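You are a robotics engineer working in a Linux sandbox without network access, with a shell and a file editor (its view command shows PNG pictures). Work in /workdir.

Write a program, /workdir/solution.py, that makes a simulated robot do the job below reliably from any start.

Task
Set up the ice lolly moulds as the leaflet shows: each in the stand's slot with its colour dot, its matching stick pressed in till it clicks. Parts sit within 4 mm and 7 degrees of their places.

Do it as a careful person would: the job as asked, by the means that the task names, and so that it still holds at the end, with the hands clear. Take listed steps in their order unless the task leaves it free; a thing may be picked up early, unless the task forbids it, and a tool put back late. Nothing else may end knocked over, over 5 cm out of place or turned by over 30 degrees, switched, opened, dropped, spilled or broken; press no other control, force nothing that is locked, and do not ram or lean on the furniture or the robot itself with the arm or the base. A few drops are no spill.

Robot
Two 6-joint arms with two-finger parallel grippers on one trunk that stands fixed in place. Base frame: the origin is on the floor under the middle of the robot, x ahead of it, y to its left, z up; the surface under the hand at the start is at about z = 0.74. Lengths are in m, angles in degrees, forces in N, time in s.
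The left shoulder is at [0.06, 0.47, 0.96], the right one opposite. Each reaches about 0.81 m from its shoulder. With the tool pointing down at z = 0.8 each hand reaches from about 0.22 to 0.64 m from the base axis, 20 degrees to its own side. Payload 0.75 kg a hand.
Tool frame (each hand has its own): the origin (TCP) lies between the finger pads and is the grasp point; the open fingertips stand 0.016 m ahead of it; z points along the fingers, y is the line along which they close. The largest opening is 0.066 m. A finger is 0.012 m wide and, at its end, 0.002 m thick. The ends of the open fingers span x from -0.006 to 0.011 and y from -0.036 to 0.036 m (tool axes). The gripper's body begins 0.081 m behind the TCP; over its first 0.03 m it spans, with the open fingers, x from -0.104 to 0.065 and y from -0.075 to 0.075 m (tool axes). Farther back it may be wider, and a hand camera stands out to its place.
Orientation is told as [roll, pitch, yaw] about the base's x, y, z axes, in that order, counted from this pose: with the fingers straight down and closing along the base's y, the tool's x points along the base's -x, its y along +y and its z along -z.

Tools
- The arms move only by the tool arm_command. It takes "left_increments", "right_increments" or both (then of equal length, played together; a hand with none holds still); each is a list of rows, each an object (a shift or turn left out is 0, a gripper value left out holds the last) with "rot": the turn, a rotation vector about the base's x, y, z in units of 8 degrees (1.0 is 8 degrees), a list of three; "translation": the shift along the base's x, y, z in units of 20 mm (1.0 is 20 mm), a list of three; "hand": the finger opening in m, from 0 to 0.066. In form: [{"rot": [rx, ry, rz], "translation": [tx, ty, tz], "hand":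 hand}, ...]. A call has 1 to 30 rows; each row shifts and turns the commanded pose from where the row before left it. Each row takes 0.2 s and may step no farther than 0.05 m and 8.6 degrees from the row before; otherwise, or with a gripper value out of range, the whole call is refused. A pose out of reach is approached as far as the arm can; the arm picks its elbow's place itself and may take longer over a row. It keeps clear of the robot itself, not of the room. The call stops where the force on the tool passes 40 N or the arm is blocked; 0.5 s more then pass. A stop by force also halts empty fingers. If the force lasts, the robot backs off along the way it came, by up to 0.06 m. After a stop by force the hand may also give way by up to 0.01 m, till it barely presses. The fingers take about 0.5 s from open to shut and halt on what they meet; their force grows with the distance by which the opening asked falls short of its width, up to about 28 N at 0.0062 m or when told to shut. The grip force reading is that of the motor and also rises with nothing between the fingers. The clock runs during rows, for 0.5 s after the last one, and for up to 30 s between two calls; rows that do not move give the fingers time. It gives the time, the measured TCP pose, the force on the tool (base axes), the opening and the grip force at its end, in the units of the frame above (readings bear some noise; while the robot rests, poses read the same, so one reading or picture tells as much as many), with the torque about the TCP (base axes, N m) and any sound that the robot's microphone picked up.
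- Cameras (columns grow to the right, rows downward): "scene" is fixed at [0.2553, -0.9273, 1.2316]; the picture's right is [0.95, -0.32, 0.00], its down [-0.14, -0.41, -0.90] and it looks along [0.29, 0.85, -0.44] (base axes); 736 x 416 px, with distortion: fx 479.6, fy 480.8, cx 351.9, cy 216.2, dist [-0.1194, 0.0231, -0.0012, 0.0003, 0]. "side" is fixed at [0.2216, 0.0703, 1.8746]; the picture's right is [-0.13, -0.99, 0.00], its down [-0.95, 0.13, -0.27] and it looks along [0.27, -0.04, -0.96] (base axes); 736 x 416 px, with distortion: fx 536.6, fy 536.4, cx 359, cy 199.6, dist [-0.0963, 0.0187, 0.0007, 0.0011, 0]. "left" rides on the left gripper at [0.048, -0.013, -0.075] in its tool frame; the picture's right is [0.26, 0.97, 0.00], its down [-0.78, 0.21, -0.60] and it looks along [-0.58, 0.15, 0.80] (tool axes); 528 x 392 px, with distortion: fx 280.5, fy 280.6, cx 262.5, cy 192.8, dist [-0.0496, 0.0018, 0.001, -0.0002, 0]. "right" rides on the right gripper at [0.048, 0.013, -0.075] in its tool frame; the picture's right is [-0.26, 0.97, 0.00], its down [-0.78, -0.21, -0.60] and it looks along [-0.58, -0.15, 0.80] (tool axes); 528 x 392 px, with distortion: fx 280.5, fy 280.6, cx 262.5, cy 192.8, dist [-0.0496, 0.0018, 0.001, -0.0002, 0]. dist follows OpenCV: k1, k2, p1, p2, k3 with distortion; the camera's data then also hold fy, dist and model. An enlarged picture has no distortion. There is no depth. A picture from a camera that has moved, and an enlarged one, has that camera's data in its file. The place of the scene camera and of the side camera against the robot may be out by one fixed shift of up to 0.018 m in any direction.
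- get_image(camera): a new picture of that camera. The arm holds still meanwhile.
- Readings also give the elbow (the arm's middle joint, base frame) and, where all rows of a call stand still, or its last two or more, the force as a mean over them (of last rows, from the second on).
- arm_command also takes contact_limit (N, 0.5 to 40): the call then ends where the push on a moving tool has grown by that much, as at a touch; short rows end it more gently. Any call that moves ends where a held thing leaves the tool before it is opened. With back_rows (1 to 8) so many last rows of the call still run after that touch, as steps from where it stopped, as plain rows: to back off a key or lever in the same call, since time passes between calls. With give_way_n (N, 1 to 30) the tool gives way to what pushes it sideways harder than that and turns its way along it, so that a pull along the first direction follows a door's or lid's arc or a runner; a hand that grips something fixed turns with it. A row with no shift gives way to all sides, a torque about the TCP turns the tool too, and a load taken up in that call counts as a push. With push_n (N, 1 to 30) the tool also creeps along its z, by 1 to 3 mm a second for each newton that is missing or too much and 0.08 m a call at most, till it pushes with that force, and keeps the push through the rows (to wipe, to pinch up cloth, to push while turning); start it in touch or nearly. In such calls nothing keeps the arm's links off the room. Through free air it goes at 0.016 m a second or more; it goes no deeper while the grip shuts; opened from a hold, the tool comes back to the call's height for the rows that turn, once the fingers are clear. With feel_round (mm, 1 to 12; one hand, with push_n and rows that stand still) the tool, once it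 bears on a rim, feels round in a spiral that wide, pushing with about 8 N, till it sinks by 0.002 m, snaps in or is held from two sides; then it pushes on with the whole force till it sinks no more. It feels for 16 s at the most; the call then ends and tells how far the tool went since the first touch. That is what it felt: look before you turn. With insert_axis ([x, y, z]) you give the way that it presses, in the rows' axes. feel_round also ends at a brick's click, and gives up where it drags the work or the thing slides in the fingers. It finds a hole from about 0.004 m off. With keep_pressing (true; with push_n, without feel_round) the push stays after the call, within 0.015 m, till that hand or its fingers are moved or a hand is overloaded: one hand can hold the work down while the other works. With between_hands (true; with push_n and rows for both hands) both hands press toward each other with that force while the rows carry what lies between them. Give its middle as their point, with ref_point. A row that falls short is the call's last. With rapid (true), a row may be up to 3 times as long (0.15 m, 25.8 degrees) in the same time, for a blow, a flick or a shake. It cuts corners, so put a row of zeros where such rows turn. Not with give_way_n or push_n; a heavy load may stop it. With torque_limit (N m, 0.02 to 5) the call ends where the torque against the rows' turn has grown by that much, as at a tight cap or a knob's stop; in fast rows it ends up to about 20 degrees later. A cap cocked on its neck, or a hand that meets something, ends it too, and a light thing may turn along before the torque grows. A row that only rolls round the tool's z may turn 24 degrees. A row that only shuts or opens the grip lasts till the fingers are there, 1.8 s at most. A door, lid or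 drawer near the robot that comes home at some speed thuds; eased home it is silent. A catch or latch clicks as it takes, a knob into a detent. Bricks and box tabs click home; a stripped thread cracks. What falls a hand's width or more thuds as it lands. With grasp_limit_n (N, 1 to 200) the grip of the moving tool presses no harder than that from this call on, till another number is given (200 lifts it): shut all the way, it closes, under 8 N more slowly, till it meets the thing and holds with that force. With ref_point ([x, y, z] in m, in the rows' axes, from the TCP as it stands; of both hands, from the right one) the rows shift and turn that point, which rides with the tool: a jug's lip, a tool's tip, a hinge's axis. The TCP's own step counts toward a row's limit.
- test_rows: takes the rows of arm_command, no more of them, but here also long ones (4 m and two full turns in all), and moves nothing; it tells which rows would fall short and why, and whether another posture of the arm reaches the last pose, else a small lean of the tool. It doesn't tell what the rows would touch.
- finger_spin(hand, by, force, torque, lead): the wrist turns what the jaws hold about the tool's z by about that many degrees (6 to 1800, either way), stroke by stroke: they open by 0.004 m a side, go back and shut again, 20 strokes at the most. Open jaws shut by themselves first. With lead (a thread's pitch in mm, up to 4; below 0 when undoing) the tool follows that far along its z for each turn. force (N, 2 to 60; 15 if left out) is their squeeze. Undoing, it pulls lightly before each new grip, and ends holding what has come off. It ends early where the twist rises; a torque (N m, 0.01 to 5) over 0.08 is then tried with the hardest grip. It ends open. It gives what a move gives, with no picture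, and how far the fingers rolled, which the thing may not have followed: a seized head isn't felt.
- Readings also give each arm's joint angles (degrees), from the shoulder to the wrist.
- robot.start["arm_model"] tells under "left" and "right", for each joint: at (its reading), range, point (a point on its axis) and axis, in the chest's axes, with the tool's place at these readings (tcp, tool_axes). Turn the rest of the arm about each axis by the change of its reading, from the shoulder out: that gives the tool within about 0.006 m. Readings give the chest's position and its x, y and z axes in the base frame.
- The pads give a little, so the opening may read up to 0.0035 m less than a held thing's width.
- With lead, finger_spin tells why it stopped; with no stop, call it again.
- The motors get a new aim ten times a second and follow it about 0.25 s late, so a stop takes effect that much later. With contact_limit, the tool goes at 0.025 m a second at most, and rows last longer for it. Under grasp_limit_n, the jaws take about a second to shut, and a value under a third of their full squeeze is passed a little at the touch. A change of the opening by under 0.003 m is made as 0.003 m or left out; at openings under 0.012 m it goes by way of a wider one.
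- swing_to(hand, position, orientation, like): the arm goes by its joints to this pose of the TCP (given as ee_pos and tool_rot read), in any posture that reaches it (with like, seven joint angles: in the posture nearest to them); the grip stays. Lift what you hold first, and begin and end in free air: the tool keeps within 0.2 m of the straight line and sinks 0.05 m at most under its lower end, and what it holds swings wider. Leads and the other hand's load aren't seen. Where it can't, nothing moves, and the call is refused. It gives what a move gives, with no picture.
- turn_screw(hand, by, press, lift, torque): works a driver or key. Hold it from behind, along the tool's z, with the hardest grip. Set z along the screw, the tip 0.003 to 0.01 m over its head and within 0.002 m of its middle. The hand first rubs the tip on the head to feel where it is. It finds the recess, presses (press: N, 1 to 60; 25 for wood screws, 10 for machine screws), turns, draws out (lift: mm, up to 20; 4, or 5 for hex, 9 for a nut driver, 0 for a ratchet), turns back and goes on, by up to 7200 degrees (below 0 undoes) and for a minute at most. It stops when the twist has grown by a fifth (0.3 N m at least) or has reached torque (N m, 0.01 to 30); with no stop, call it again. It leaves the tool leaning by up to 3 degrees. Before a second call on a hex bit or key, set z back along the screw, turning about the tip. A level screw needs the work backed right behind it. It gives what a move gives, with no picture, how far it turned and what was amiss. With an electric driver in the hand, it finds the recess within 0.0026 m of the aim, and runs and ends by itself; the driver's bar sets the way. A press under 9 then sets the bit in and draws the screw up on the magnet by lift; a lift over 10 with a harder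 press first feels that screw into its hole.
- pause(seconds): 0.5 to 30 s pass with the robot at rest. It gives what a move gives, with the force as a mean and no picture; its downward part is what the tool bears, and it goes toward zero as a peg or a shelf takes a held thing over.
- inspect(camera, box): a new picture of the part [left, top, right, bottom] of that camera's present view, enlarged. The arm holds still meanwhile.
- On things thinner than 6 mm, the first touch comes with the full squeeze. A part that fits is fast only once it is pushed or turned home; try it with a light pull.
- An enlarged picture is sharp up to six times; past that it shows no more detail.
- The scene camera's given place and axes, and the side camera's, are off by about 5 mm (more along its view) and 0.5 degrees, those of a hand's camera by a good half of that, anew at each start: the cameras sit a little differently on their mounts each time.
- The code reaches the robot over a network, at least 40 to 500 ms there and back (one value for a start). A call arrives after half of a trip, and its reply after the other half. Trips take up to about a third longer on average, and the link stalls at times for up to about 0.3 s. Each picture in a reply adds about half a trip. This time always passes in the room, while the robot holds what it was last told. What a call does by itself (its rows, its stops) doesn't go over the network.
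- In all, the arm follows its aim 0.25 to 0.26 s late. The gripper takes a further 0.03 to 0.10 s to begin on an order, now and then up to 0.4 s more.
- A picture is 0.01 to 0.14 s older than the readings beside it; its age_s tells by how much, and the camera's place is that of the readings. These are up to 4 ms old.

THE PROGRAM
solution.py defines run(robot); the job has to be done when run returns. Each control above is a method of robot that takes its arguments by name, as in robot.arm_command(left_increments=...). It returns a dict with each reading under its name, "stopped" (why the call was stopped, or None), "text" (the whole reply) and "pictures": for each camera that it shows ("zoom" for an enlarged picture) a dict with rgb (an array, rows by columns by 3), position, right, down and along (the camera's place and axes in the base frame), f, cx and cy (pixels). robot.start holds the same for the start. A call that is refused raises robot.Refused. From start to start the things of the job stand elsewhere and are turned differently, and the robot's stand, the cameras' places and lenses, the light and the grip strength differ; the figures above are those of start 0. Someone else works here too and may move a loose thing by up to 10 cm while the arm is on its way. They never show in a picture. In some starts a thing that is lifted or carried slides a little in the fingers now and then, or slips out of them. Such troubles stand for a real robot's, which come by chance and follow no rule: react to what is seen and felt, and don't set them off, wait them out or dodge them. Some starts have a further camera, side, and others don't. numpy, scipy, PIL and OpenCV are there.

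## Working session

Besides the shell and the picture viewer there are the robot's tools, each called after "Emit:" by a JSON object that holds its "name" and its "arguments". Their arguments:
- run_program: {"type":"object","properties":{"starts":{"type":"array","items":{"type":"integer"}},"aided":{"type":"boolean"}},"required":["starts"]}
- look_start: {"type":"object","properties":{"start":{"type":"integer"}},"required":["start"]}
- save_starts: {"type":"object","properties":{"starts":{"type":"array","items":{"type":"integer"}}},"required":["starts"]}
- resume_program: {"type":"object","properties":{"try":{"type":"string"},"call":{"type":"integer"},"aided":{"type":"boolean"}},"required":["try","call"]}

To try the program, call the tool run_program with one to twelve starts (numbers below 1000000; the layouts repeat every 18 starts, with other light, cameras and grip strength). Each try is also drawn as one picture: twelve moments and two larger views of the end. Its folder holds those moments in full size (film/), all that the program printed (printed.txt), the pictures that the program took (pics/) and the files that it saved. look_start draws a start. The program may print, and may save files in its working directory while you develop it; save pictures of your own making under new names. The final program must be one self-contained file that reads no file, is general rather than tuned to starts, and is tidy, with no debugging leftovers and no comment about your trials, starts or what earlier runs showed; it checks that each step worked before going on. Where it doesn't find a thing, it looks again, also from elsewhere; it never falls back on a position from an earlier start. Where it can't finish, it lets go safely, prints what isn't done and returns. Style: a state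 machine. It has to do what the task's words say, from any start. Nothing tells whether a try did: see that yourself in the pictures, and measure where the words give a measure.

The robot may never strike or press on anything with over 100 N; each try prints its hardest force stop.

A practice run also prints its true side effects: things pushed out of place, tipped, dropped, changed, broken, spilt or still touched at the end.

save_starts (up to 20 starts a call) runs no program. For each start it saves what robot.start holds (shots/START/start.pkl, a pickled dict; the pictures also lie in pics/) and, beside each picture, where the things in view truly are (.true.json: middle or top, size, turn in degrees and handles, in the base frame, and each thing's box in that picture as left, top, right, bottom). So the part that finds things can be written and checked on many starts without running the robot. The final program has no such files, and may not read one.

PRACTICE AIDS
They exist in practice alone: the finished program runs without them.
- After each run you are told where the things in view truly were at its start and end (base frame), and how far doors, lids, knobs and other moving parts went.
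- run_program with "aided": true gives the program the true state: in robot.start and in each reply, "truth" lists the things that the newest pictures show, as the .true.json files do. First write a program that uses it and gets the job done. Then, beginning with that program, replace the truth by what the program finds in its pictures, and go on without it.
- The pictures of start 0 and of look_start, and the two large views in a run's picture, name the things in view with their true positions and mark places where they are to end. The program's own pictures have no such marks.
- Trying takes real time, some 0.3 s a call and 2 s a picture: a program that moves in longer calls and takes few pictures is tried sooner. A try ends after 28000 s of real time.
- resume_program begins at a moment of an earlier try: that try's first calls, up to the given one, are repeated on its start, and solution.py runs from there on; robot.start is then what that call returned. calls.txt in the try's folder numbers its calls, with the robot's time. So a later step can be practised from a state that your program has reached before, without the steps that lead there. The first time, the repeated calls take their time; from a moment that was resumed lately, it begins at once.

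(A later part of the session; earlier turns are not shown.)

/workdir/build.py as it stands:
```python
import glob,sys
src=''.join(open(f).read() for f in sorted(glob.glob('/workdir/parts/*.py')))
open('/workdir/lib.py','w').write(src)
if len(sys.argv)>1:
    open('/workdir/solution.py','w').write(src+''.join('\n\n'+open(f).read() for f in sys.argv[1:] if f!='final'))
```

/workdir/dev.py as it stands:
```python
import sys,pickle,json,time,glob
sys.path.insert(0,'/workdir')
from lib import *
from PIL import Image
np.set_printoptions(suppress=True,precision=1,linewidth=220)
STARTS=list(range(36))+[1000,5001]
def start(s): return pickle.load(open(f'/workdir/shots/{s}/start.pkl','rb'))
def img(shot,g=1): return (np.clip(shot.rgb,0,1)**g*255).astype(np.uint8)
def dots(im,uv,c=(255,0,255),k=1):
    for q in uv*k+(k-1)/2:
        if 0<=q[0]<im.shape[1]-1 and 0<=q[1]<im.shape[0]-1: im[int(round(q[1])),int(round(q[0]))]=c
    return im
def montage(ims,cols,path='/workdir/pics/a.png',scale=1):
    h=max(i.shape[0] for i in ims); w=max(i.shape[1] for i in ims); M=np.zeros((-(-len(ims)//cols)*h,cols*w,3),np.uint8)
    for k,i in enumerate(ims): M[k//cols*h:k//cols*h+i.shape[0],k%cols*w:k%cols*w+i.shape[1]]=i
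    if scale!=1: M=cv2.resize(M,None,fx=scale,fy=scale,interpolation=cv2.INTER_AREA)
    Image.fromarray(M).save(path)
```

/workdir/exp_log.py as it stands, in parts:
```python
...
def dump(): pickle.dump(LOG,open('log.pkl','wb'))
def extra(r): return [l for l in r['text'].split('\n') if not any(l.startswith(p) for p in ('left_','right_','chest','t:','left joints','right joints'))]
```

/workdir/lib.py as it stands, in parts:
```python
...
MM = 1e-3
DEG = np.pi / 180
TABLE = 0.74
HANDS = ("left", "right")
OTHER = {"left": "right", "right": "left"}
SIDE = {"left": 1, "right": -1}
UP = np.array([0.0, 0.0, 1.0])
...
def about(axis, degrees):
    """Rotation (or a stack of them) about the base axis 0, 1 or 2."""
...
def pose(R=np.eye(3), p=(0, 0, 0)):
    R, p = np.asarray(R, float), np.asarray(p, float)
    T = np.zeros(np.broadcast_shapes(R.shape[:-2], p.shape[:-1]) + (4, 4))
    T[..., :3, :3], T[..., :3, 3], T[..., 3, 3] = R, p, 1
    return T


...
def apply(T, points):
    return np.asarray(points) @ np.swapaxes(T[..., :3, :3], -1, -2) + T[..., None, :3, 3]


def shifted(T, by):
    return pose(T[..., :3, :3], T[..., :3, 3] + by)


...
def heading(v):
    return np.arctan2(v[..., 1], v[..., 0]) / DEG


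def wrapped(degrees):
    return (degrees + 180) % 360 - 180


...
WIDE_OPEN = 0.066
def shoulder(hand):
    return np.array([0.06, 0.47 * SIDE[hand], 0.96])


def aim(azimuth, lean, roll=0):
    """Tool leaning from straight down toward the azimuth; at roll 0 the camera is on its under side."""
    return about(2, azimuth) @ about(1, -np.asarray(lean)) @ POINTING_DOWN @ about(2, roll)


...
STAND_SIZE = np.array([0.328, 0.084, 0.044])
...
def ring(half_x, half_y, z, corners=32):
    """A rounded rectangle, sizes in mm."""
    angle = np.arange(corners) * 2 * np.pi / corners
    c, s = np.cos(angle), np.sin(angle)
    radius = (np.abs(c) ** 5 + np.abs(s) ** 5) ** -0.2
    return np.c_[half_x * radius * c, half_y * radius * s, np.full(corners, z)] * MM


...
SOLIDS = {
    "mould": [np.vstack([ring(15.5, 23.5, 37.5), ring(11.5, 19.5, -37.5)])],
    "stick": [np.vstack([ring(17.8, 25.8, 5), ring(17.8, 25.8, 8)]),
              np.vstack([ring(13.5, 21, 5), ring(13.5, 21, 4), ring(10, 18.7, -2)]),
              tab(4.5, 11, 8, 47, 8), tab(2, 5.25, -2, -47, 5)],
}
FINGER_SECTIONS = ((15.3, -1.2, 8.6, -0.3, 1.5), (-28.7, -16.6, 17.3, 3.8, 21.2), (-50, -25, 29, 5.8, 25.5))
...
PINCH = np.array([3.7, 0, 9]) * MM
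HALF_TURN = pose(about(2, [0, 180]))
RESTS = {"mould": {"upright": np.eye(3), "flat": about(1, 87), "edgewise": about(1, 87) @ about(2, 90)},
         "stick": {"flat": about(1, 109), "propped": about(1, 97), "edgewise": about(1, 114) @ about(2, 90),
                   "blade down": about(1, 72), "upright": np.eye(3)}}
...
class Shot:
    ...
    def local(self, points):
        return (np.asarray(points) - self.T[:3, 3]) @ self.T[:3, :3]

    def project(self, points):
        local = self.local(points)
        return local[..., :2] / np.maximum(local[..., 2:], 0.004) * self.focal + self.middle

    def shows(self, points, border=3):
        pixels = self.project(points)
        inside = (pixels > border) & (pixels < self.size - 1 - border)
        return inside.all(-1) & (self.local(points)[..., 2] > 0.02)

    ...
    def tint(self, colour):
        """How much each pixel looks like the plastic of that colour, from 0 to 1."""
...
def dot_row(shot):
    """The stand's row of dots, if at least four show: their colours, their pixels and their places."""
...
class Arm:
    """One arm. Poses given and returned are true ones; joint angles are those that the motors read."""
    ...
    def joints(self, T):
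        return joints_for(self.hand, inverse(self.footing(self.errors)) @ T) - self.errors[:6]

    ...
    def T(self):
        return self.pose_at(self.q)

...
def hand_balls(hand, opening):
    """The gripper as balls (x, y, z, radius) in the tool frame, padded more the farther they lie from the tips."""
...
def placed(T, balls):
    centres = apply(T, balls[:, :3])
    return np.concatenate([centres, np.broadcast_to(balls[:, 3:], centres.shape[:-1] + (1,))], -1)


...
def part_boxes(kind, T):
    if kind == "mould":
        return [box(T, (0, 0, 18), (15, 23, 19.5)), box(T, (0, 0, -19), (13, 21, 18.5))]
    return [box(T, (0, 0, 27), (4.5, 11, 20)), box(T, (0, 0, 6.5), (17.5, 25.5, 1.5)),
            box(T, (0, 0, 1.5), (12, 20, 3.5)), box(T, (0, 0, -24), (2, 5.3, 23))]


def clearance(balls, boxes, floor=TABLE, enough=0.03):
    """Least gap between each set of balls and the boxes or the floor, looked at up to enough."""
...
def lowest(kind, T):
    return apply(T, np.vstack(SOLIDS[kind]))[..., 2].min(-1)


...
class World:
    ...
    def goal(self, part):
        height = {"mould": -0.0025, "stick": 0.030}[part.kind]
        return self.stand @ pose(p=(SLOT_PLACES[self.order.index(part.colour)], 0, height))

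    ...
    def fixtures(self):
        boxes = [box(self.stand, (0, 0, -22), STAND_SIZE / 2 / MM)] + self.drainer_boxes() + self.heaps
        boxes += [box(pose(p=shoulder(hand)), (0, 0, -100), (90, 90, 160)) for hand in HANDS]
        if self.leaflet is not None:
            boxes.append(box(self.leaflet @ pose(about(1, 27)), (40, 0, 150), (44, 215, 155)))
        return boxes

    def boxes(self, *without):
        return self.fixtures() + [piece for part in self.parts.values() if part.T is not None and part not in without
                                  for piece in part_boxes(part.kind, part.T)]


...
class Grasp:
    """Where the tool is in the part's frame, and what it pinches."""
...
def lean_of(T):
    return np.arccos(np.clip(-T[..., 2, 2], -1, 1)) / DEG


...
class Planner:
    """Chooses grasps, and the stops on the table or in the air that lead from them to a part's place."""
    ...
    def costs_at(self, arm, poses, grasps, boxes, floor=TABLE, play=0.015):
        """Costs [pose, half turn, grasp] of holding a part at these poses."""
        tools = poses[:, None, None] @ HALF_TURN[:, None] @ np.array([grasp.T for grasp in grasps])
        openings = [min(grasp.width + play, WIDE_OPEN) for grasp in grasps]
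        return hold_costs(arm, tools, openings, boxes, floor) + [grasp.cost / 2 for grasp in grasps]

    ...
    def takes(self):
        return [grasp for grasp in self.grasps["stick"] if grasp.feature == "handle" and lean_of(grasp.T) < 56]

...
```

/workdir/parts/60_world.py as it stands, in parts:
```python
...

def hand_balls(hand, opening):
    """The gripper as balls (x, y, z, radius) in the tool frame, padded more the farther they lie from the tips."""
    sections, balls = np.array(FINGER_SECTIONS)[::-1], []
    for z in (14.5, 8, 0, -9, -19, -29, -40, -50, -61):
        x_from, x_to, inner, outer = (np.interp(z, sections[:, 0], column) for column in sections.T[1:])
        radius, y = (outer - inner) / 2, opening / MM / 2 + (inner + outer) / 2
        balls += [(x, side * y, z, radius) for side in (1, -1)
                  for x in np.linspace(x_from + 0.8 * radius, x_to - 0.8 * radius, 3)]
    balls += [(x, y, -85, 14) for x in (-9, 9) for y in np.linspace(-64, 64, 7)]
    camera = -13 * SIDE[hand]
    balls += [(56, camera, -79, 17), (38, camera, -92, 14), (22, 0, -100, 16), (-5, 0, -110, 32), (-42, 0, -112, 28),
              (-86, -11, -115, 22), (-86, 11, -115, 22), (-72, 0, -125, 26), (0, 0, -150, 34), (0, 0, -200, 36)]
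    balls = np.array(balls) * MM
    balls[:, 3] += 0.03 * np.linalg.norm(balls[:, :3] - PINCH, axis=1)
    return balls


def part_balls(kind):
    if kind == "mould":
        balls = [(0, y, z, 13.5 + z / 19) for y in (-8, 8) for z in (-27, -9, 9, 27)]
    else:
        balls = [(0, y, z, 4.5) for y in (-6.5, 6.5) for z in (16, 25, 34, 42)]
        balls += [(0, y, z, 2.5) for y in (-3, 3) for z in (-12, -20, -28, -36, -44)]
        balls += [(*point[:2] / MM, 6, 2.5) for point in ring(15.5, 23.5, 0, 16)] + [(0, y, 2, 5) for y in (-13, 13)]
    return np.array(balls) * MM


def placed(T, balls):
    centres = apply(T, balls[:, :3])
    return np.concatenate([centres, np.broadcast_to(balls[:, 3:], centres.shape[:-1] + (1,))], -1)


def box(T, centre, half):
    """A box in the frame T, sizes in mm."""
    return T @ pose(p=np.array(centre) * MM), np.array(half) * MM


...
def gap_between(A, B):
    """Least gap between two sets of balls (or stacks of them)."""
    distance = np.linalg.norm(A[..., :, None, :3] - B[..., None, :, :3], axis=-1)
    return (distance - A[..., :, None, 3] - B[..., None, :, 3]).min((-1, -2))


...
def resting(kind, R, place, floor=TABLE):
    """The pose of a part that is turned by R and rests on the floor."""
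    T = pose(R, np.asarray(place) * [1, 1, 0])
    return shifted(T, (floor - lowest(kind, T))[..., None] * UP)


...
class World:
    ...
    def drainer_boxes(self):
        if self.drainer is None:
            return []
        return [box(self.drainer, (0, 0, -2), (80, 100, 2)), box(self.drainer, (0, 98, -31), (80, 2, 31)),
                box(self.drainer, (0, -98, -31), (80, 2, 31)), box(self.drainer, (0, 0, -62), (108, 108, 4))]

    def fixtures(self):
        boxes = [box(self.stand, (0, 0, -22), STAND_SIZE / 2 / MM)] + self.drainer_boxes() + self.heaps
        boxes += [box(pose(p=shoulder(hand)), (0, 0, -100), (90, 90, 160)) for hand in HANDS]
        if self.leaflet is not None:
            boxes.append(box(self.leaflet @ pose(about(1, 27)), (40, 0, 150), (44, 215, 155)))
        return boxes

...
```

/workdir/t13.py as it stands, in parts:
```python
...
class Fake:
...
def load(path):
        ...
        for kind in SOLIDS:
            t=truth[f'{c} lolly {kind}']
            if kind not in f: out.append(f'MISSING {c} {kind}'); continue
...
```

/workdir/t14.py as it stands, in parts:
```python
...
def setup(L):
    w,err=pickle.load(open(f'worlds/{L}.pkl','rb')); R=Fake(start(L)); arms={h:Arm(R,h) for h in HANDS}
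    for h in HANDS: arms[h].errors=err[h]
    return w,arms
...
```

```bash
cd /workdir; export OMP_NUM_THREADS=1; (python t14.py 1 2 3 4 5 6 7 8 9 > o1.txt 2>&1 &); python t14.py 10 11 12 13 14 15 16 17 > o2.txt 2>&1; sleep 25; cat o1.txt o2.txt | awk '/layout/{print $1,$2} /NO PICK|missing/{print} /cost/{for(i=1;i<=NF;i++) if($i=="cost" && $(i+1)>14) print}' | cut -c1-130
```

```text
layout 1
   purple mould  [747. 343.] tilt 0 az 132 stops 345 NO PICK 1.0s
   red stick     [ 421. -179.] tilt 115 az 82 stops 178 NO PICK 0.7s
   yellow stick  [ 665. -263.] tilt 97 az 149 stops 178 NO PICK 0.7s
   purple stick  [ 603. -123.] tilt 114 az 9 stops 178 NO PICK 0.8s
layout 2
   red stick     [ 694. -283.] tilt 110 az -74 stops 180 NO PICK 0.6s
   blue stick    [ 633. -110.] tilt 99 az -48 stops 180 NO PICK 2.0s
layout 3
   red stick     [ 448. -185.] tilt 111 az -109 stops 180 NO PICK 0.7s
   yellow stick  [585. -43.] tilt 116 az 87 stops 180 NO PICK 0.7s
layout 4
   green mould   [554. 418.] tilt 87 az 70 stops 288 NO PICK 0.5s
   red mould     [699. 257.] tilt 87 az -27 stops 288 n 4 cost 15.0 left top w46 lean 130 hold 9.9 fin inf 0.6s
blue stick missing
   purple stick  [ 683. -337.] tilt 98 az -165 stops 180 NO PICK 0.8s
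   orange stick  [ 624. -127.] tilt 110 az -9 stops 180 NO PICK 0.8s
layout 5
   blue mould    [ 533. -383.] tilt 87 az 172 stops 322 NO PICK 0.7s
purple mould missing
   red stick     [ 695. -339.] tilt 110 az -70 stops 151 NO PICK 0.6s
   purple stick  [ 683. -470.] tilt 109 az 19 stops 151 NO PICK 0.7s
   orange stick  [564. -31.] tilt 110 az 36 stops 151 NO PICK 0.7s
layout 6
   red stick     [576. -43.] tilt 109 az 158 stops 179 NO PICK 0.7s
layout 7
   green stick   [598. -92.] tilt 98 az -80 stops 171 NO PICK 2.2s
   red stick     [ 642. -289.] tilt 107 az -121 stops 171 NO PICK 0.7s
   purple stick  [578.  38.] tilt 107 az 152 stops 171 NO PICK 0.7s
layout 8
   blue mould    [708. 397.] tilt 87 az 34 stops 339 n 1 cost 20.1 left top w46 lean 130 hold 13.7 fin inf 0.7s
   red stick     [ 650. -220.] tilt 110 az -95 stops 180 NO PICK 0.7s
   blue stick    [567. 113.] tilt 107 az 158 stops 180 n 1 cost 14.2 left blade w10 lean 90 hold 8.8 fin inf 0.7s
   yellow stick  [ 578. -362.] tilt 108 az 139 stops 180 NO PICK 2.1s
   purple stick  [ 682. -306.] tilt 109 az -42 stops 180 NO PICK 0.8s
   orange stick  [581. -58.] tilt 109 az 159 stops 180 NO PICK 0.8s
layout 9
   purple stick  [617. -69.] tilt 111 az -115 stops 180 NO PICK 0.8s
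layout 10
   blue mould    [376. 294.] tilt 87 az 143 stops 259 NO PICK 0.5s
   red stick     [ 439. -192.] tilt 109 az -72 stops 147 NO PICK 0.6s
   yellow stick  [615. -71.] tilt 110 az -38 stops 147 NO PICK 0.7s
   orange stick  [ 682. -310.] tilt 111 az -57 stops 147 NO PICK 0.6s
layout 11
   green mould   [787. 227.] tilt 1 az -155 stops 360 NO PICK 0.7s
   green stick   [ 599. -487.] tilt 105 az -131 stops 178 NO PICK 3.5s
   yellow stick  [ 653. -290.] tilt 108 az 95 stops 178 NO PICK 0.7s
layout 12
   blue mould    [754. 338.] tilt 88 az -9 stops 360 NO PICK 0.7s
   green stick   [ 714. -118.] tilt 107 az -169 stops 179 NO PICK 2.1s
layout 13
   red mould     [364. 437.] tilt 87 az -171 stops 346 n 7 cost 15.0 left top w46 lean 90 hold 11.3 fin inf 0.7s
   blue stick    [618.  35.] tilt 110 az -15 stops 168 NO PICK 2.0s
   purple stick  [582. -73.] tilt 109 az 115 stops 168 NO PICK 0.8s
   orange stick  [ 646. -236.] tilt 85 az 122 stops 168 NO PICK 0.8s
layout 14
   blue mould    [372. 520.] tilt 88 az 174 stops 275 n 2 cost 14.8 left top w46 lean 90 hold 10.3 fin inf 0.5s
   green stick   [ 679. -231.] tilt 109 az -38 stops 130 NO PICK 2.0s
   blue stick    [597.  12.] tilt 109 az -136 stops 130 NO PICK 0.6s
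layout 15
   green stick   [ 685. -183.] tilt 110 az -8 stops 165 NO PICK 2.0s
   blue stick    [619. 123.] tilt 110 az 36 stops 180 NO PICK 0.8s
   purple stick  [ 530. -360.] tilt 120 az 96 stops 180 NO PICK 0.8s
layout 16
   green stick   [ 498. -495.] tilt 112 az 161 stops 151 NO PICK 3.5s
   yellow stick  [ 682. -347.] tilt 110 az -36 stops 151 NO PICK 0.7s
layout 17
   purple stick  [593.  48.] tilt 109 az -1 stops 165 NO PICK 0.7s
   orange stick  [ 600. -200.] tilt 103 az 103 stops 165 NO PICK 0.7s
```

```bash
cd /workdir; cat > t15.py <<'EOF'
from dev import *
from t14 import setup
def rough(kind):
    feats={"mould":(("top",23,23,15.3),("middle",0,22,14)),"stick":(("handle",27,11,4.5),("blade",-28,5.3,2),("flange",6.5,25.8,17.8))}[kind]
    out=[]
    for f,h,a,b in feats:
        sec=ring(b,a,0)
        for az,skew,lean,roll in itertools.product(range(0,180,15),(0,-15,15,-30,30),range(0,171,10),(0,180)):
            R=about(2,az)@about(0,skew)@aim(0,lean,roll); w=2*(sec@R[:,1]).max()+abs(np.sin(skew*DEG))*.012
            off=min(az%90,90-az%90)
            g=Grasp(pose(R,h*MM*UP-R@PINCH),f,w,off/10+abs(skew)/6+(2 if f=='flange' else 0)); g.az,g.skew,g.lean,g.roll=az,skew,lean,roll
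            out.append(g)
    keep=[]
    for g in out:
        if g.width<.056 and clearance(placed(g.T,hand_balls('left',g.width+.008)),part_boxes(kind,np.eye(4)),-1)>(.0025 if g.cost<.1 else -0.001): keep.append(g)
    return keep
import os
if os.path.exists('rough.pkl'): G=pickle.load(open('rough.pkl','rb'))
else:
    G={k:rough(k) for k in SOLIDS}; pickle.dump(G,open('rough.pkl','wb')); print({k:len(v) for k,v in G.items()})
for g in G['stick']+G['mould']: g.width=round(g.width/.002)*.002
for L in map(int,sys.argv[1:]):
    w,arms=setup(L); P=Planner(w,arms)
    for kind in SOLIDS:
        for c in w.order:
            part=w.parts[kind,c]
            if part.T is None: continue
            floor=max(lowest(kind,part.T),TABLE+.008*(kind=='mould'))
            if not any(np.isfinite(P.costs_at(a,part.T[None],P.grasps[kind],w.boxes(part),floor)).any() for a in arms.values()):
                s=f'L{L} {str(part):13} {(part.T[:3,3]*1e3).round()[:2]} tilt {np.arccos(part.T[2,2])/DEG:.0f} az {heading(part.T[:,2]):.0f} '
                for name,bx in (('all',w.boxes(part)),('fixt',w.fixtures()),('none',[])):
                    C=np.array([P.costs_at(a,part.T[None],G[kind],bx,floor)[0]+[g.cost/2 for g in G[kind]] for a in arms.values()])
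                    if np.isfinite(C).any():
                        h,t,k=np.unravel_index(C.argmin(),C.shape); g=G[kind][k]; T=part.T@HALF_TURN[t]@g.T
                        s+=f'{name} n{np.isfinite(C).sum()} c{C.min():.1f} {HANDS[h][0]} {g.feature} az{g.az} sk{g.skew} l{g.lean} tl{lean_of(T):.0f} q3 {arms[HANDS[h]].joints(T)[2]:.0f}'; break
                else: s+='NONE'
                print(s)
            part.T=w.goal(part)
EOF
export OMP_NUM_THREADS=1; python t15.py 0;  (python t15.py 1 2 3 4 5 6 7 8 9 > o1.txt 2>&1 &); python t15.py 10 11 12 13 14 15 16 17 > o2.txt 2>&1; sleep 10; cat o1.txt o2.txt
```

```text
{'mould': 1710, 'stick': 4196}
L1 purple mould  [747. 343.] tilt 0 az 132 all n133 c2.3 l top az15 sk0 l50 tl50 q3 56
L1 red stick     [ 421. -179.] tilt 115 az 82 all n266 c2.8 r blade az165 sk0 l120 tl16 q3 110
L1 yellow stick  [ 665. -263.] tilt 97 az 149 all n23 c2.0 r blade az165 sk0 l80 tl23 q3 46
L1 purple stick  [ 603. -123.] tilt 114 az 9 all n6 c6.1 r blade az165 sk0 l140 tl31 q3 55
L2 red stick     [ 694. -283.] tilt 110 az -74 all n159 c3.3 r blade az30 sk0 l110 tl28 q3 53
L2 blue stick    [ 633. -110.] tilt 99 az -48 all n62 c3.7 r blade az30 sk0 l100 tl28 q3 48
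L3 red stick     [ 448. -185.] tilt 111 az -109 all n179 c4.0 r blade az60 sk0 l110 tl57 q3 88
L3 yellow stick  [585. -43.] tilt 116 az 87 all n27 c2.2 r blade az75 sk0 l140 tl26 q3 43
L4 green mould   [554. 418.] tilt 87 az 70 all n20 c6.7 l top az90 sk-15 l40 tl47 q3 69
L4 purple stick  [ 683. -337.] tilt 98 az -165 all n4 c6.3 r blade az0 sk-15 l70 tl28 q3 52
L4 orange stick  [ 624. -127.] tilt 110 az -9 all n13 c4.0 r blade az30 sk0 l110 tl28 q3 49
L5 blue mould    [ 533. -383.] tilt 87 az 172 none n57 c0.4 r top az0 sk0 l90 tl3 q3 89
L5 red stick     [ 695. -339.] tilt 110 az -70 all n1 c9.4 r blade az15 sk-15 l100 tl19 q3 37
L5 purple stick  [ 683. -470.] tilt 109 az 19 all n46 c3.6 r blade az15 sk0 l120 tl17 q3 43
L5 orange stick  [564. -31.] tilt 110 az 36 all n1 c11.9 r blade az60 sk30 l130 tl36 q3 44
L6 red stick     [576. -43.] tilt 109 az 158 all n2 c8.9 r blade az150 sk-15 l100 tl28 q3 40
L7 green stick   [598. -92.] tilt 98 az -80 fixt n1 c13.2 r blade az15 sk30 l80 tl24 q3 41
L7 red stick     [ 642. -289.] tilt 107 az -121 none n366 c0.3 r blade az0 sk0 l80 tl27 q3 55
L7 purple stick  [578.  38.] tilt 107 az 152 fixt n12 c3.6 l blade az0 sk0 l70 tl37 q3 44
L8 red stick     [ 650. -220.] tilt 110 az -95 none n251 c1.8 r blade az15 sk0 l90 tl25 q3 49
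L8 yellow stick  [ 578. -362.] tilt 108 az 139 all n1 c16.2 r flange az30 sk30 l110 tl19 q3 45
L8 purple stick  [ 682. -306.] tilt 109 az -42 all n38 c4.8 r blade az30 sk0 l90 tl35 q3 43
L8 orange stick  [581. -58.] tilt 109 az 159 none n150 c2.7 r blade az165 sk0 l70 tl42 q3 50
L9 purple stick  [617. -69.] tilt 111 az -115 fixt n24 c2.8 r blade az15 sk0 l70 tl43 q3 50
L10 blue mould    [376. 294.] tilt 87 az 143 all n4 c7.7 l top az0 sk15 l70 tl17 q3 134
L10 red stick     [ 439. -192.] tilt 109 az -72 all n50 c5.4 r blade az90 sk15 l150 tl61 q3 88
L10 yellow stick  [615. -71.] tilt 110 az -38 all n7 c4.2 r blade az30 sk0 l110 tl27 q3 43
L10 orange stick  [ 682. -310.] tilt 111 az -57 all n57 c2.1 r blade az15 sk0 l120 tl17 q3 45
L11 green mould   [787. 227.] tilt 1 az -155 NONE
L11 green stick   [ 599. -487.] tilt 105 az -131 all n61 c3.1 r blade az165 sk0 l80 tl29 q3 60
L11 yellow stick  [ 653. -290.] tilt 108 az 95 all n65 c1.7 r blade az165 sk0 l110 tl15 q3 56
L12 blue mould    [754. 338.] tilt 88 az -9 all n2 c9.8 l middle az0 sk-15 l140 tl52 q3 58
L12 green stick   [ 714. -118.] tilt 107 az -169 none n2 c7.3 r handle az0 sk-15 l60 tl47 q3 52
L13 blue stick    [618.  35.] tilt 110 az -15 all n3 c6.7 l blade az150 sk0 l130 tl33 q3 43
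L13 purple stick  [582. -73.] tilt 109 az 115 all n36 c3.3 r blade az150 sk0 l100 tl28 q3 55
L13 orange stick  [ 646. -236.] tilt 85 az 122 all n30 c2.2 r blade az165 sk0 l80 tl18 q3 50
L14 green stick   [ 679. -231.] tilt 109 az -38 none n270 c2.2 r blade az15 sk0 l130 tl25 q3 46
L14 blue stick    [597.  12.] tilt 109 az -136 all n13 c4.9 l blade az60 sk0 l110 tl55 q3 58
L15 green stick   [ 685. -183.] tilt 110 az -8 all n1 c9.3 r blade az0 sk-15 l130 tl21 q3 36
L15 blue stick    [619. 123.] tilt 110 az 36 all n40 c4.3 l blade az165 sk15 l120 tl22 q3 50
L16 green stick   [ 498. -495.] tilt 112 az 161 all n23 c6.4 r blade az15 sk0 l100 tl19 q3 99
L16 yellow stick  [ 682. -347.] tilt 110 az -36 all n7 c8.7 r flange az0 sk-30 l120 tl16 q3 41
L17 purple stick  [593.  48.] tilt 109 az -1 fixt n16 c4.0 l blade az0 sk15 l130 tl22 q3 42
L17 orange stick  [ 600. -200.] tilt 103 az 103 none n477 c1.6 r blade az165 sk0 l100 tl14 q3 60
```

```bash
cd /workdir; cat > t16.py <<'EOF'
from dev import *
from t13 import load,survey
cases=[(25,'stick','red'),(25,'stick','green'),(26,'stick','red'),(26,'stick','orange'),(26,'stick','yellow'),(29,'mould','green'),(30,'stick','green'),(32,'stick','green'),(35,'stick','orange'),(22,'stick','blue'),(33,'stick','purple'),(23,'stick','orange')]
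ims=[];cache={}
for S,kind,c in cases:
    if S not in cache: cache={S:load(glob.glob(f'runs/01[123]_start{S}/log.pkl')[0])}
    arms,shots,truth=cache[S]; p=np.array(truth[f'{c} lolly {kind}']['centre'])
    def vis(sh):
        if not sh.shows(p,40): return -1e9
        u=sh.project(p).astype(int); return sh.tint(c)[max(u[1]-45,0):u[1]+45,max(u[0]-45,0):u[0]+45].sum()*sh.local(p)[2]**1
    sh=max(shots,key=vis); u=sh.project(p); k=sh.local(p)[2]/.3*1.7
    ex=sh.project(p+[.05,0,0])-u; a=np.arctan2(ex[1],ex[0])/DEG+90
    M=cv2.getRotationMatrix2D(tuple(map(float,u)),a,k); M[:,2]+=150-u
    im=cv2.warpAffine(img(sh),M,(300,300),flags=cv2.INTER_CUBIC); cv2.putText(im,f'{S%18} {c} {kind}',(4,16),0,.55,(255,255,0),1); ims.append(im)
montage(ims,4)
EOF
python t16.py
```

```text
(no output)
```

View /workdir/pics/a.png

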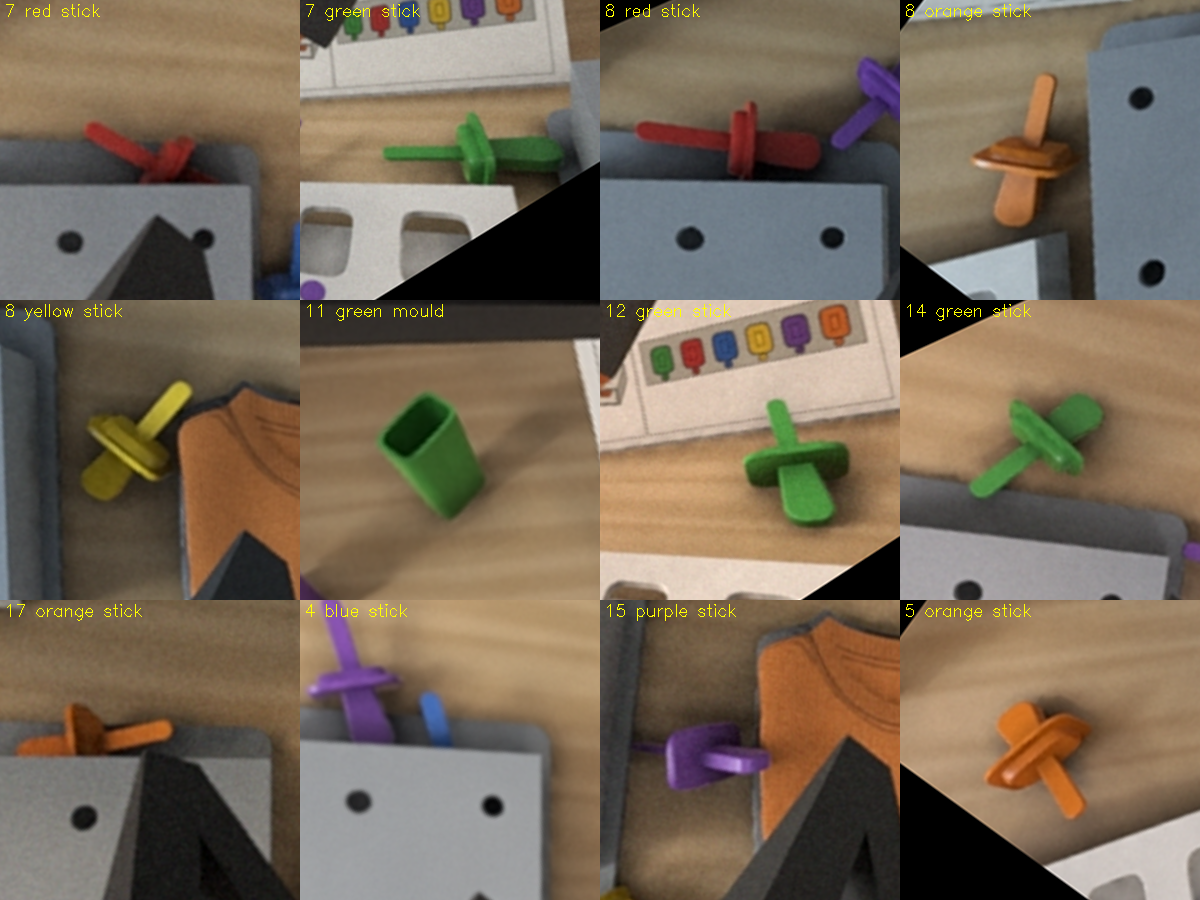

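```bash
cd /workdir; python - <<'EOF'
import re
p='parts/60_world.py'; s=open(p).read()
old=s[s.index('def hand_balls'):s.index('def part_balls')]
new='''def shut_hand(hand):
    """The shut gripper as balls (x, y, z, radius) in the tool frame, padded more the farther they are from the tips."""
    sections, balls = np.array(FINGER_SECTIONS)[::-1], []
    for z in (14.5, 8, 0, -9, -19, -29, -40, -50, -61):
        x_from, x_to, inner, outer = (np.interp(z, sections[:, 0], column) for column in sections.T[1:])
        radius = (outer - inner) / 2
        balls += [(x, side * (inner + radius), z, radius) for side in (1, -1)
                  for x in np.linspace(x_from + 0.8 * radius, x_to - 0.8 * radius, 3)]
    balls += [(x, y, -85, 14) for x in (-9, 9) for y in np.linspace(-64, 64, 7)]
    camera = -13 * SIDE[hand]
    balls += [(56, camera, -79, 17), (38, camera, -92, 14), (22, 0, -100, 16), (-5, 0, -110, 32), (-42, 0, -112, 28),
              (-86, -11, -115, 22), (-86, 11, -115, 22), (-72, 0, -125, 26), (0, 0, -150, 34), (0, 0, -200, 36)]
    balls = np.array(balls) * MM
    balls[:, 3] += 0.03 * np.linalg.norm(balls[:, :3] - PINCH, axis=1)
    return balls


SHUT_HANDS = {hand: shut_hand(hand) for hand in HANDS}
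IN_FINGER = SHUT_HANDS["left"][:, 2] > -0.07


def hand_balls(hand, opening):
    balls = SHUT_HANDS[hand]
    return balls + np.multiply.outer(opening, np.outer(np.sign(balls[:, 1]) * IN_FINGER, [0, 0.5, 0, 0]))


'''
s=s.replace(old,new)
s=s.replace('''    centres = apply(T, balls[:, :3])
    return np.concatenate([centres, np.broadcast_to(balls[:, 3:], centres.shape[:-1] + (1,))], -1)''','''    centres = apply(T, balls[..., :3])
    return np.concatenate([centres, np.broadcast_to(balls[..., 3:], centres.shape[:-1] + (1,))], -1)''')
s=s.replace('''        boxes = [box(self.stand, (0, 0, -22), STAND_SIZE / 2 / MM)] + self.drainer_boxes() + self.heaps
        boxes += [box(pose(p=shoulder(hand)), (0, 0, -100), (90, 90, 160)) for hand in HANDS]
''','''        boxes = [box(pose(p=shoulder(hand)), (0, 0, -100), (90, 90, 160)) for hand in HANDS]
        boxes += self.drainer_boxes() + self.heaps
        if self.stand is not None:
            boxes.append(box(self.stand, (0, 0, -22), STAND_SIZE / 2 / MM))
''')
open(p,'w').write(s)
EOF
cat > parts/70_planner.py <<'EOF'


# ---------------------------------------------------------------- grasps and plans

STANDOFF = 0.05
MOVE_COST = 8.0
PLAY = 0.014
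# Name, height along the part, how far the pinch may lie off that height, width, thickness (mm) and cost.
FEATURES = {"mould": (("top", 23, 7, 46, 30.5, 0), ("middle", 0, 12, 44, 28, 0.5)),
            "stick": (("handle", 27, 8, 22, 9, 0), ("blade", -29, 11, 10.5, 4, 0), ("flange", 6.5, 0, 51.6, 35.6, 2))}


@dataclass
class Grasp:
    """Where the tool is in the part's frame and what it pinches; one grasp or a stack of them."""
    T: np.ndarray
    feature: np.ndarray
    width: np.ndarray
    cost: np.ndarray

    def __getitem__(self, which):
        return Grasp(self.T[which], self.feature[which], self.width[which], self.cost[which])

    def opening(self, play=PLAY):
        return np.minimum(self.width + play, WIDE_OPEN)

    def fits(self, kind, gap):
        return clearance(placed(self.T, hand_balls("left", self.opening(0.008))), part_boxes(kind, np.eye(4)), -1) > gap


def grasp_grid(kind, slides, azimuths, skews, leans):
    """Pinches of each feature, slid along it, turned about it, skewed against it and leaning from its axis."""
    feature, slide, azimuth, skew, lean, roll = np.meshgrid(range(len(FEATURES[kind])), slides, azimuths, skews, leans,
                                                            (0, 180), indexing="ij")
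    name, height, slack, long, short, cost = (np.array(column)[feature] for column in zip(*FEATURES[kind]))
    R = about(2, azimuth) @ about(0, skew) @ aim(0, lean, roll)
    across = np.abs(R[..., 1])
    width = ((short * across[..., 0]) ** 1.25 + (long * across[..., 1]) ** 1.25) ** 0.8 + 12 * across[..., 2]
    cost = cost + np.abs(slide) + np.abs(wrapped(4 * azimuth)) / 50 + np.abs(skew) / 5
    cost[(width > 57) | ((slack == 0) & (slide != 0))] = np.inf
    return Grasp(pose(R, ((height + slide * slack) * MM)[..., None] * UP - R @ PINCH), name, width * MM, cost)


@dataclass
class Reach:
    """A tool pose at which an arm takes or leaves a part, and the direction from which it comes there."""
    cost: float
    arm: Arm
    grasp: Grasp
    T: np.ndarray
    away: np.ndarray
    opening: float

    def off(self, distance=STANDOFF):
        return shifted(self.T, distance * self.away)


def backed(T, distance=STANDOFF):
    return shifted(T, -distance * T[..., :3, 2])


def lean_of(T):
    return np.arccos(np.clip(-T[..., 2, 2], -1, 1)) / DEG


def strain(q):
    """Cost of a posture: it grows near the ends of the joints' travel and is infinite beyond them."""
    low, high = np.array([-100, -60, 20, -155, 8, -171]), np.array([130, 66, 150, 155, 121, 171])
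    room = np.minimum(q - low, high - q) / [20, 8, 16, 40, 16, 18]
    cost = 3 * np.square(np.maximum(1 - room, 0)).sum(-1) + 0.4 * np.square(q[..., 5] / 180)
    return np.where((room > 0).all(-1), cost, np.inf)


def crowding(gap, least=0.001):
    return np.where(gap > least, 6 * np.square(np.maximum(1 - gap / 0.010, 0)), np.inf)


def hold_costs(arm, tools, openings, boxes, floor=TABLE, least=0.001, away=None):
    """Cost of having the open fingers at each tool pose and of coming and going there."""
    shape, tools = tools.shape[:-2], tools.reshape(-1, 4, 4)
    openings = np.broadcast_to(openings, shape).ravel()
    away = -tools[:, :3, 2] if away is None else np.broadcast_to(away, (len(tools), 3))
    costs = np.where(lean_of(tools) < 76, np.square(lean_of(tools) / 60), np.inf)
    for shift in (0 * away, STANDOFF * away, 0 * away + 0.03 * UP):
        able = np.isfinite(costs)
        costs[able] += strain(arm.joints(shifted(tools[able], shift[able]))) / 2
    gaps = np.full(len(costs), np.inf)
    for distance in (0, 0.02, STANDOFF):
        able = np.isfinite(costs) & (gaps > least)
        there = placed(shifted(tools[able], distance * away[able]), hand_balls(arm.hand, openings[able]))
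        gaps[able] = np.minimum(gaps[able], clearance(there, boxes, floor - 0.004, 0.01))
    return (costs + crowding(gaps, least)).reshape(shape)


def tools_for(poses, grasps):
    """Tool poses [pose, half turn of the part, grasp]."""
    return poses[:, None, None] @ HALF_TURN[:, None] @ grasps.T


def best_of(costs):
    return np.unravel_index(np.argmin(costs), costs.shape)


class Planner:
    """Chooses grasps, and the stops on the table or in the air that lead from them to a part's place."""

    def __init__(self, world, arms):
        self.world, self.arms = world, arms
        self.square, self.skewed, self.nearest = {}, {}, {}
        for kind in SOLIDS:
            square = grasp_grid(kind, [0], (0, 90), [0], np.arange(0, 171, 10))
            square.cost[~square.fits(kind, 0.0025)] = np.inf
            azimuths, leans = np.arange(0, 180, 7.5), np.arange(0, 171, 5)
            skewed = grasp_grid(kind, (0, -1, 1), azimuths, range(-30, 31, 10), leans)
            number = np.cumsum(np.isfinite(square.cost)).reshape(square.cost.shape) - 1
            nearest = number[:, :, (np.abs(azimuths - 90) < 45) * 1][:, :, :, :, leans // 10]
            self.square[kind], self.skewed[kind] = square[np.isfinite(square.cost)], skewed[np.isfinite(skewed.cost)]
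            self.nearest[kind] = np.broadcast_to(nearest, skewed.cost.shape)[np.isfinite(skewed.cost)]
        sticks = self.square["stick"]
        self.takes = sticks[(sticks.feature == "handle") & (lean_of(sticks.T) < 46)]
        turns = about(2, np.arange(0, 360, 30))[:, None, None] @ about(1, np.arange(15, 180, 25))[:, None] @ about(
            2, np.arange(0, 180, 30))
        places = np.array(list(itertools.product((0.31, 0.37), (-0.08, 0, 0.08), (0.87, 0.93))))
        self.meetings = pose(turns.reshape(-1, 1, 3, 3), places).reshape(-1, 4, 4)
        self.taking = {hand: self.air_costs(arm, self.takes) for hand, arm in arms.items()}
        self.passing = {hand: np.array([self.pass_costs(arm, sticks[[k]]).min((0, 1, 2))
                                        for k in np.flatnonzero(sticks.feature == "blade")])
                        for hand, arm in arms.items()}

    def air_costs(self, arm, grasps):
        """Costs [meeting, half turn, grasp] of holding a stick at the meeting poses."""
        tools = tools_for(self.meetings, grasps)
        costs = np.where(lean_of(tools) < 100, 10 * (tools[..., 2, 3] - 0.83), np.inf)
        for distance in (0, 0.08):
            able = np.isfinite(costs)
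            costs[able] += strain(arm.joints(backed(tools[able], distance))) / 2
        able = np.isfinite(costs)
        body = placed(tools[able], SHUT_HANDS[arm.hand][~IN_FINGER])
        costs[able] += np.where(clearance(body, []) > 0.025, 0, np.inf)
        return costs

    def pass_costs(self, giver, grasp):
        """Costs [meeting, giver's half turn, taker's half turn, take] of handing a stick to the other arm."""
        taker = OTHER[giver.hand]
        giving = placed(HALF_TURN[:, None] @ grasp.T, hand_balls(giver.hand, grasp.opening()))
        near = crowding(gap_between(giving, placed(self.takes.T, hand_balls(taker, self.takes.opening()))) / 2.5)
        return self.air_costs(giver, grasp)[..., None] + self.taking[taker][:, None] + near[[[0, 1], [1, 0]]]

    def lay_costs(self, arm, part, poses, grasps, play=PLAY):
        """Costs [pose, half turn, grasp] of taking or leaving the part at these poses."""
        return hold_costs(arm, tools_for(poses, grasps), grasps.opening(play), self.world.boxes(part)) + grasps.cost / 2

    def seat_costs(self, arm, part, grasps):
        """Costs [half turn, grasp] of putting the part in its place."""
        costs = self.lay_costs(arm, part, self.world.goal(part)[None], grasps, 0.007)[0]
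        if part.kind == "stick":
            leans = lean_of(grasps.T)
            costs += np.where((grasps.feature == "handle") & (leans < 56), np.square(leans / 25), np.inf)
        return costs

    def finish_costs(self, arm, part):
        """For each square grasp, the cost of finishing the part without setting it down."""
        grasps = self.square[part.kind]
        costs = self.seat_costs(arm, part, grasps).min(0)
        if part.kind == "stick":
            onward = self.seat_costs(self.arms[OTHER[arm.hand]], part, self.takes).min(0)
            costs[grasps.feature == "blade"] = (self.passing[arm.hand] + onward).min(1)
        return costs

    def stops(self, part):
        """Poses at which the part could be set down on the free table in front."""
        places = np.array(list(itertools.product((0.27, 0.32, 0.37), np.linspace(-0.28, 0.28, 9), [0])))
        turns = [about(2, np.arange(0, 360, 30)) @ RESTS[part.kind]["flat"]]
        if part.kind == "mould":
            turns.append(about(2, np.arange(0, 180, 15)))
        poses = resting(part.kind, np.vstack(turns)[:, None], places).reshape(-1, 4, 4)
        return poses[clearance(placed(poses, part_balls(part.kind)), self.world.boxes(part), 0) > 0.02]

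    def outlook(self, part):
        """Costs still to come: per hand and square grasp while the part is held, and per stop on the table."""
        stops = self.stops(part)
        finish = {hand: self.finish_costs(arm, part) for hand, arm in self.arms.items()}
        there = {hand: self.lay_costs(arm, part, stops, self.square[part.kind]).min(1)
                 for hand, arm in self.arms.items()}
        holding = finish
        for _ in range(4):
            lying = MOVE_COST + np.minimum(*[(there[hand] + holding[hand]).min(1) for hand in HANDS])
            holding = {hand: np.minimum(finish[hand], (there[hand] + lying[:, None]).min(0, initial=np.inf))
                       for hand in HANDS}
        return holding, stops, lying

    def pick(self, part, holding, boxes, extra=lambda arm, tools: 0):
        """The best way to pick the part up, or None. Grasps are looked at in the order of their promise."""
        grasps, floor, best = self.skewed[part.kind], min(lowest(part.kind, part.T), TABLE + 0.008), None
        for hand, arm in self.arms.items():
            promise = grasps.cost + np.minimum(holding[hand], 5 * MOVE_COST)[self.nearest[part.kind]]
            for batch in np.array_split(np.argsort(promise), len(promise) // 1500):
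                if best and promise[batch[0]] >= best.cost:
                    break
                some = grasps[batch]
                tools = tools_for(part.T[None], some)[0]
                for away, play, surcharge in ((None, PLAY, 0), (UP, PLAY, 1), (None, 0.008, 2)):
                    costs = hold_costs(arm, tools, some.opening(play), boxes, floor, -0.006, away)
                    able = np.isfinite(costs).any(0)
                    costs[:, able] += np.where(some[able].fits(part.kind, 0.0005), 0, np.inf)
                    costs += promise[batch] + surcharge + extra(arm, tools)
                    turn, k = best_of(costs)
                    if costs[turn, k] < (best.cost if best else np.inf):
                        T = tools[turn, k]
                        best = Reach(costs[turn, k], arm, some[k], T, -T[:3, 2] if away is None else away,
                                     some[k].opening(play))
        return best
EOF
cat > t14.py <<'EOF'
from dev import *
from t13 import Fake
def setup(L):
    w,err=pickle.load(open(f'worlds/{L}.pkl','rb')); R=Fake(start(L)); arms={h:Arm(R,h) for h in HANDS}
    for h in HANDS: arms[h].errors=err[h]
    return w,arms
if __name__=='__main__':
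  for L in map(int,sys.argv[1:]):
    w,arms=setup(L); t0=time.time(); P=Planner(w,arms)
    print('layout',L,{k:(len(v.cost),len(P.skewed[k].cost)) for k,v in P.square.items()},f'{time.time()-t0:.1f}s')
    for kind in SOLIDS:
        for c in w.order:
            part=w.parts[kind,c]
            if part.T is None: print(part,'missing'); continue
            t0=time.time(); holding,stops,lying=P.outlook(part); t1=time.time(); r=P.pick(part,holding,w.boxes(part))
            s=f'L{L} {str(part):13} {(part.T[:3,3]*1e3).round()[:2]} tilt {np.arccos(part.T[2,2])/DEG:.0f} az {heading(part.T[:,2]):.0f} '
            if r:
                g=r.grasp; gap=clearance(placed(r.T,hand_balls(r.arm.hand,r.opening)),w.boxes(part),0)
                s+=f'cost {r.cost:.1f} {r.arm.hand} {g.feature} w{g.width/MM:.0f} gc {g.cost:.1f} lean {lean_of(g.T):.0f} wl {lean_of(r.T):.0f} gap {gap/MM:.0f} q3 {r.arm.joints(r.T)[2]:.0f}'+(' UP' if r.away is UP else '')
            else: s+='NO PICK'
            print('  ',s,f'{t1-t0:.1f} {time.time()-t1:.1f}s'); part.T=w.goal(part); part.seated=True
EOF
python build.py; python t14.py 0 8
```

```text
layout 0 {'mould': (144, 70560), 'stick': (156, 82320)} 2.6s
   L0 green mould   [701. 267.] tilt 87 az 0 cost 11.2 left middle w44 gc 0.5 lean 125 wl 38 gap 22 q3 59 2.0 0.2s
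   L0 red mould     [461. 360.] tilt 1 az -160 cost 0.5 left top w46 gc 0.0 lean 20 wl 20 gap 30 q3 107 1.9 0.3s
   L0 blue mould    [290. 109.] tilt 0 az 180 cost 1.0 left top w46 gc 0.0 lean 30 wl 30 gap 30 q3 79 2.6 0.4s
   L0 yellow mould  [547. 424.] tilt 1 az -158 cost 8.1 left top w46 gc 0.0 lean 0 wl 1 gap 30 q3 82 2.6 0.3s
   L0 purple mould  [564. 309.] tilt 1 az -126 cost 8.1 left top w46 gc 0.0 lean 0 wl 1 gap 30 q3 67 2.2 0.3s
   L0 orange mould  [474. 244.] tilt 1 az -162 cost 8.1 left top w31 gc 0.0 lean 0 wl 1 gap 30 q3 88 2.4 0.3s
   L0 green stick   [ 684. -422.] tilt 97 az -148 cost 2.6 right blade w11 gc 0.0 lean 70 wl 27 gap 8 q3 53 1.0 0.9s
   L0 red stick     [ 401. -209.] tilt 109 az -53 cost 1.8 right blade w11 gc 0.0 lean 120 wl 11 gap 30 q3 99 1.4 0.3s
   L0 blue stick    [ 402. -444.] tilt 100 az 20 cost 2.7 right blade w11 gc 0.0 lean 100 wl 2 gap 30 q3 126 1.1 0.9s
   L0 yellow stick  [ 443. -353.] tilt 110 az 1 cost 9.1 right blade w11 gc 0.0 lean 110 wl 0 gap 24 q3 114 1.3 1.0s
   L0 purple stick  [ 582. -200.] tilt 109 az 37 cost 10.3 right blade w11 gc 1.0 lean 110 wl 1 gap 7 q3 49 1.6 1.0s
   L0 orange stick  [ 681. -330.] tilt 97 az 162 cost 11.0 right blade w11 gc 0.6 lean 75 wl 23 gap 13 q3 45 1.4 1.3s
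layout 8 {'mould': (144, 70560), 'stick': (156, 82320)} 2.5s
   L8 green mould   [584. 252.] tilt 1 az -145 cost 0.1 left top w31 gc 0.0 lean 0 wl 1 gap 30 q3 50 2.4 0.2s
   L8 red mould     [525. 613.] tilt 1 az -122 cost 0.1 left top w46 gc 0.0 lean 5 wl 4 gap 16 q3 82 2.3 0.3s
   L8 blue mould    [708. 397.] tilt 87 az 34 cost 15.8 left top w47 gc 0.6 lean 120 wl 34 gap 10 q3 49 2.4 0.5s
   L8 yellow mould  [592. 413.] tilt 0 az -162 cost 0.1 left top w46 gc 0.0 lean 10 wl 10 gap 30 q3 78 2.1 0.2s
   L8 purple mould  [466. 312.] tilt 0 az -148 cost 0.4 left top w46 gc 0.0 lean 20 wl 20 gap 23 q3 110 2.1 0.3s
   L8 orange mould  [599. 593.] tilt 0 az 135 cost 0.9 left top w46 gc 0.0 lean 30 wl 30 gap 30 q3 93 2.2 0.2s
   L8 green stick   [ 409. -182.] tilt 115 az -82 cost 0.9 right blade w11 gc 0.0 lean 120 wl 8 gap 30 q3 91 1.0 0.2s
   L8 red stick     [ 650. -220.] tilt 110 az -95 cost 20.0 right blade w11 gc 2.2 lean 90 wl 25 gap -6 q3 46 1.0 1.6s
   L8 blue stick    [567. 113.] tilt 107 az 158 cost 11.0 left blade w11 gc 1.2 lean 90 wl 23 gap 10 q3 43 1.1 0.5s
   L8 yellow stick  [ 578. -362.] tilt 108 az 139 cost 21.4 right blade w12 gc 8.8 lean 132 wl 39 gap -4 q3 57 1.1 2.2s
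   L8 purple stick  [ 682. -306.] tilt 109 az -42 cost 5.4 right blade w10 gc 3.4 lean 100 wl 30 gap 9 q3 53 1.1 0.9s
   L8 orange stick  [581. -58.] tilt 109 az 159 cost 17.8 right blade w11 gc 2.2 lean 90 wl 25 gap -2 q3 39 1.2 1.6s
```

```bash
cd /workdir; python - <<'EOF'
p='parts/70_planner.py'; s=open(p).read()
old=s[s.index('            square = grasp_grid(kind, [0], (0, 90)'):s.index('        sticks = self.square["stick"]')]
new='''            square = grasp_grid(kind, [0], (0, 90), [0], range(0, 171, 10))
            square = square[square.fits(kind, 0.0025)]
            skewed = grasp_grid(kind, (0, -1, 1), np.arange(0, 180, 7.5), range(-30, 31, 10), range(0, 171, 5))
            turns = (HALF_TURN[:, None] @ square.T)[..., :3, :3].reshape(2, -1, 9).astype(np.float32)
            likeness = (turns @ skewed.T[:, :3, :3].reshape(-1, 9).T.astype(np.float32)).max(0)
            self.nearest[kind] = np.where(square.feature[:, None] == skewed.feature, likeness, -9).argmax(0)
            self.square[kind], self.skewed[kind] = square, skewed
'''
s=s.replace(old,new)
s=s.replace('''    cost[(width > 57) | ((slack == 0) & (slide != 0))] = np.inf
    return Grasp(pose(R, ((height + slide * slack) * MM)[..., None] * UP - R @ PINCH), name, width * MM, cost)
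''','''    grasps = Grasp(pose(R, ((height + slide * slack) * MM)[..., None] * UP - R @ PINCH), name, width * MM, cost)
    return grasps[(width < 57) & ((slack > 0) | (slide == 0))]
''')
open(p,'w').write(s)
EOF
python build.py; cat > t17.py <<'EOF'
from dev import *
from t13 import load
for path in sorted(glob.glob('runs/01[123]_start*/log.pkl')):
    arms,shots,truth=load(path)
    print(path[14:16],''.join(str(len(dot_row(s))) for s in shots),end=' | ')
EOF
python t17.py
```

```text
18 00000004060000056464 | 19 00000056464000004460 | 20 5000006564600000405460 | 21 4000004564600000405464 | 22 0400005044640000656464 | 23 5000000054640000456460 | 24 4000004564600000504460 | 25 5000004450600000405464 | 26 0000004664600000500460 | 27 0000004054640000446064 | 28 0000000560600000000000 | 29 5400004054600000446460 | 30 0000000050600000000060 | 31 5000004564600000404464 | 32 0440044560640000000464 | 33 6040004664600000500464 | 34 0400004044600000456460 | 35 044000466455000040040 | 
```

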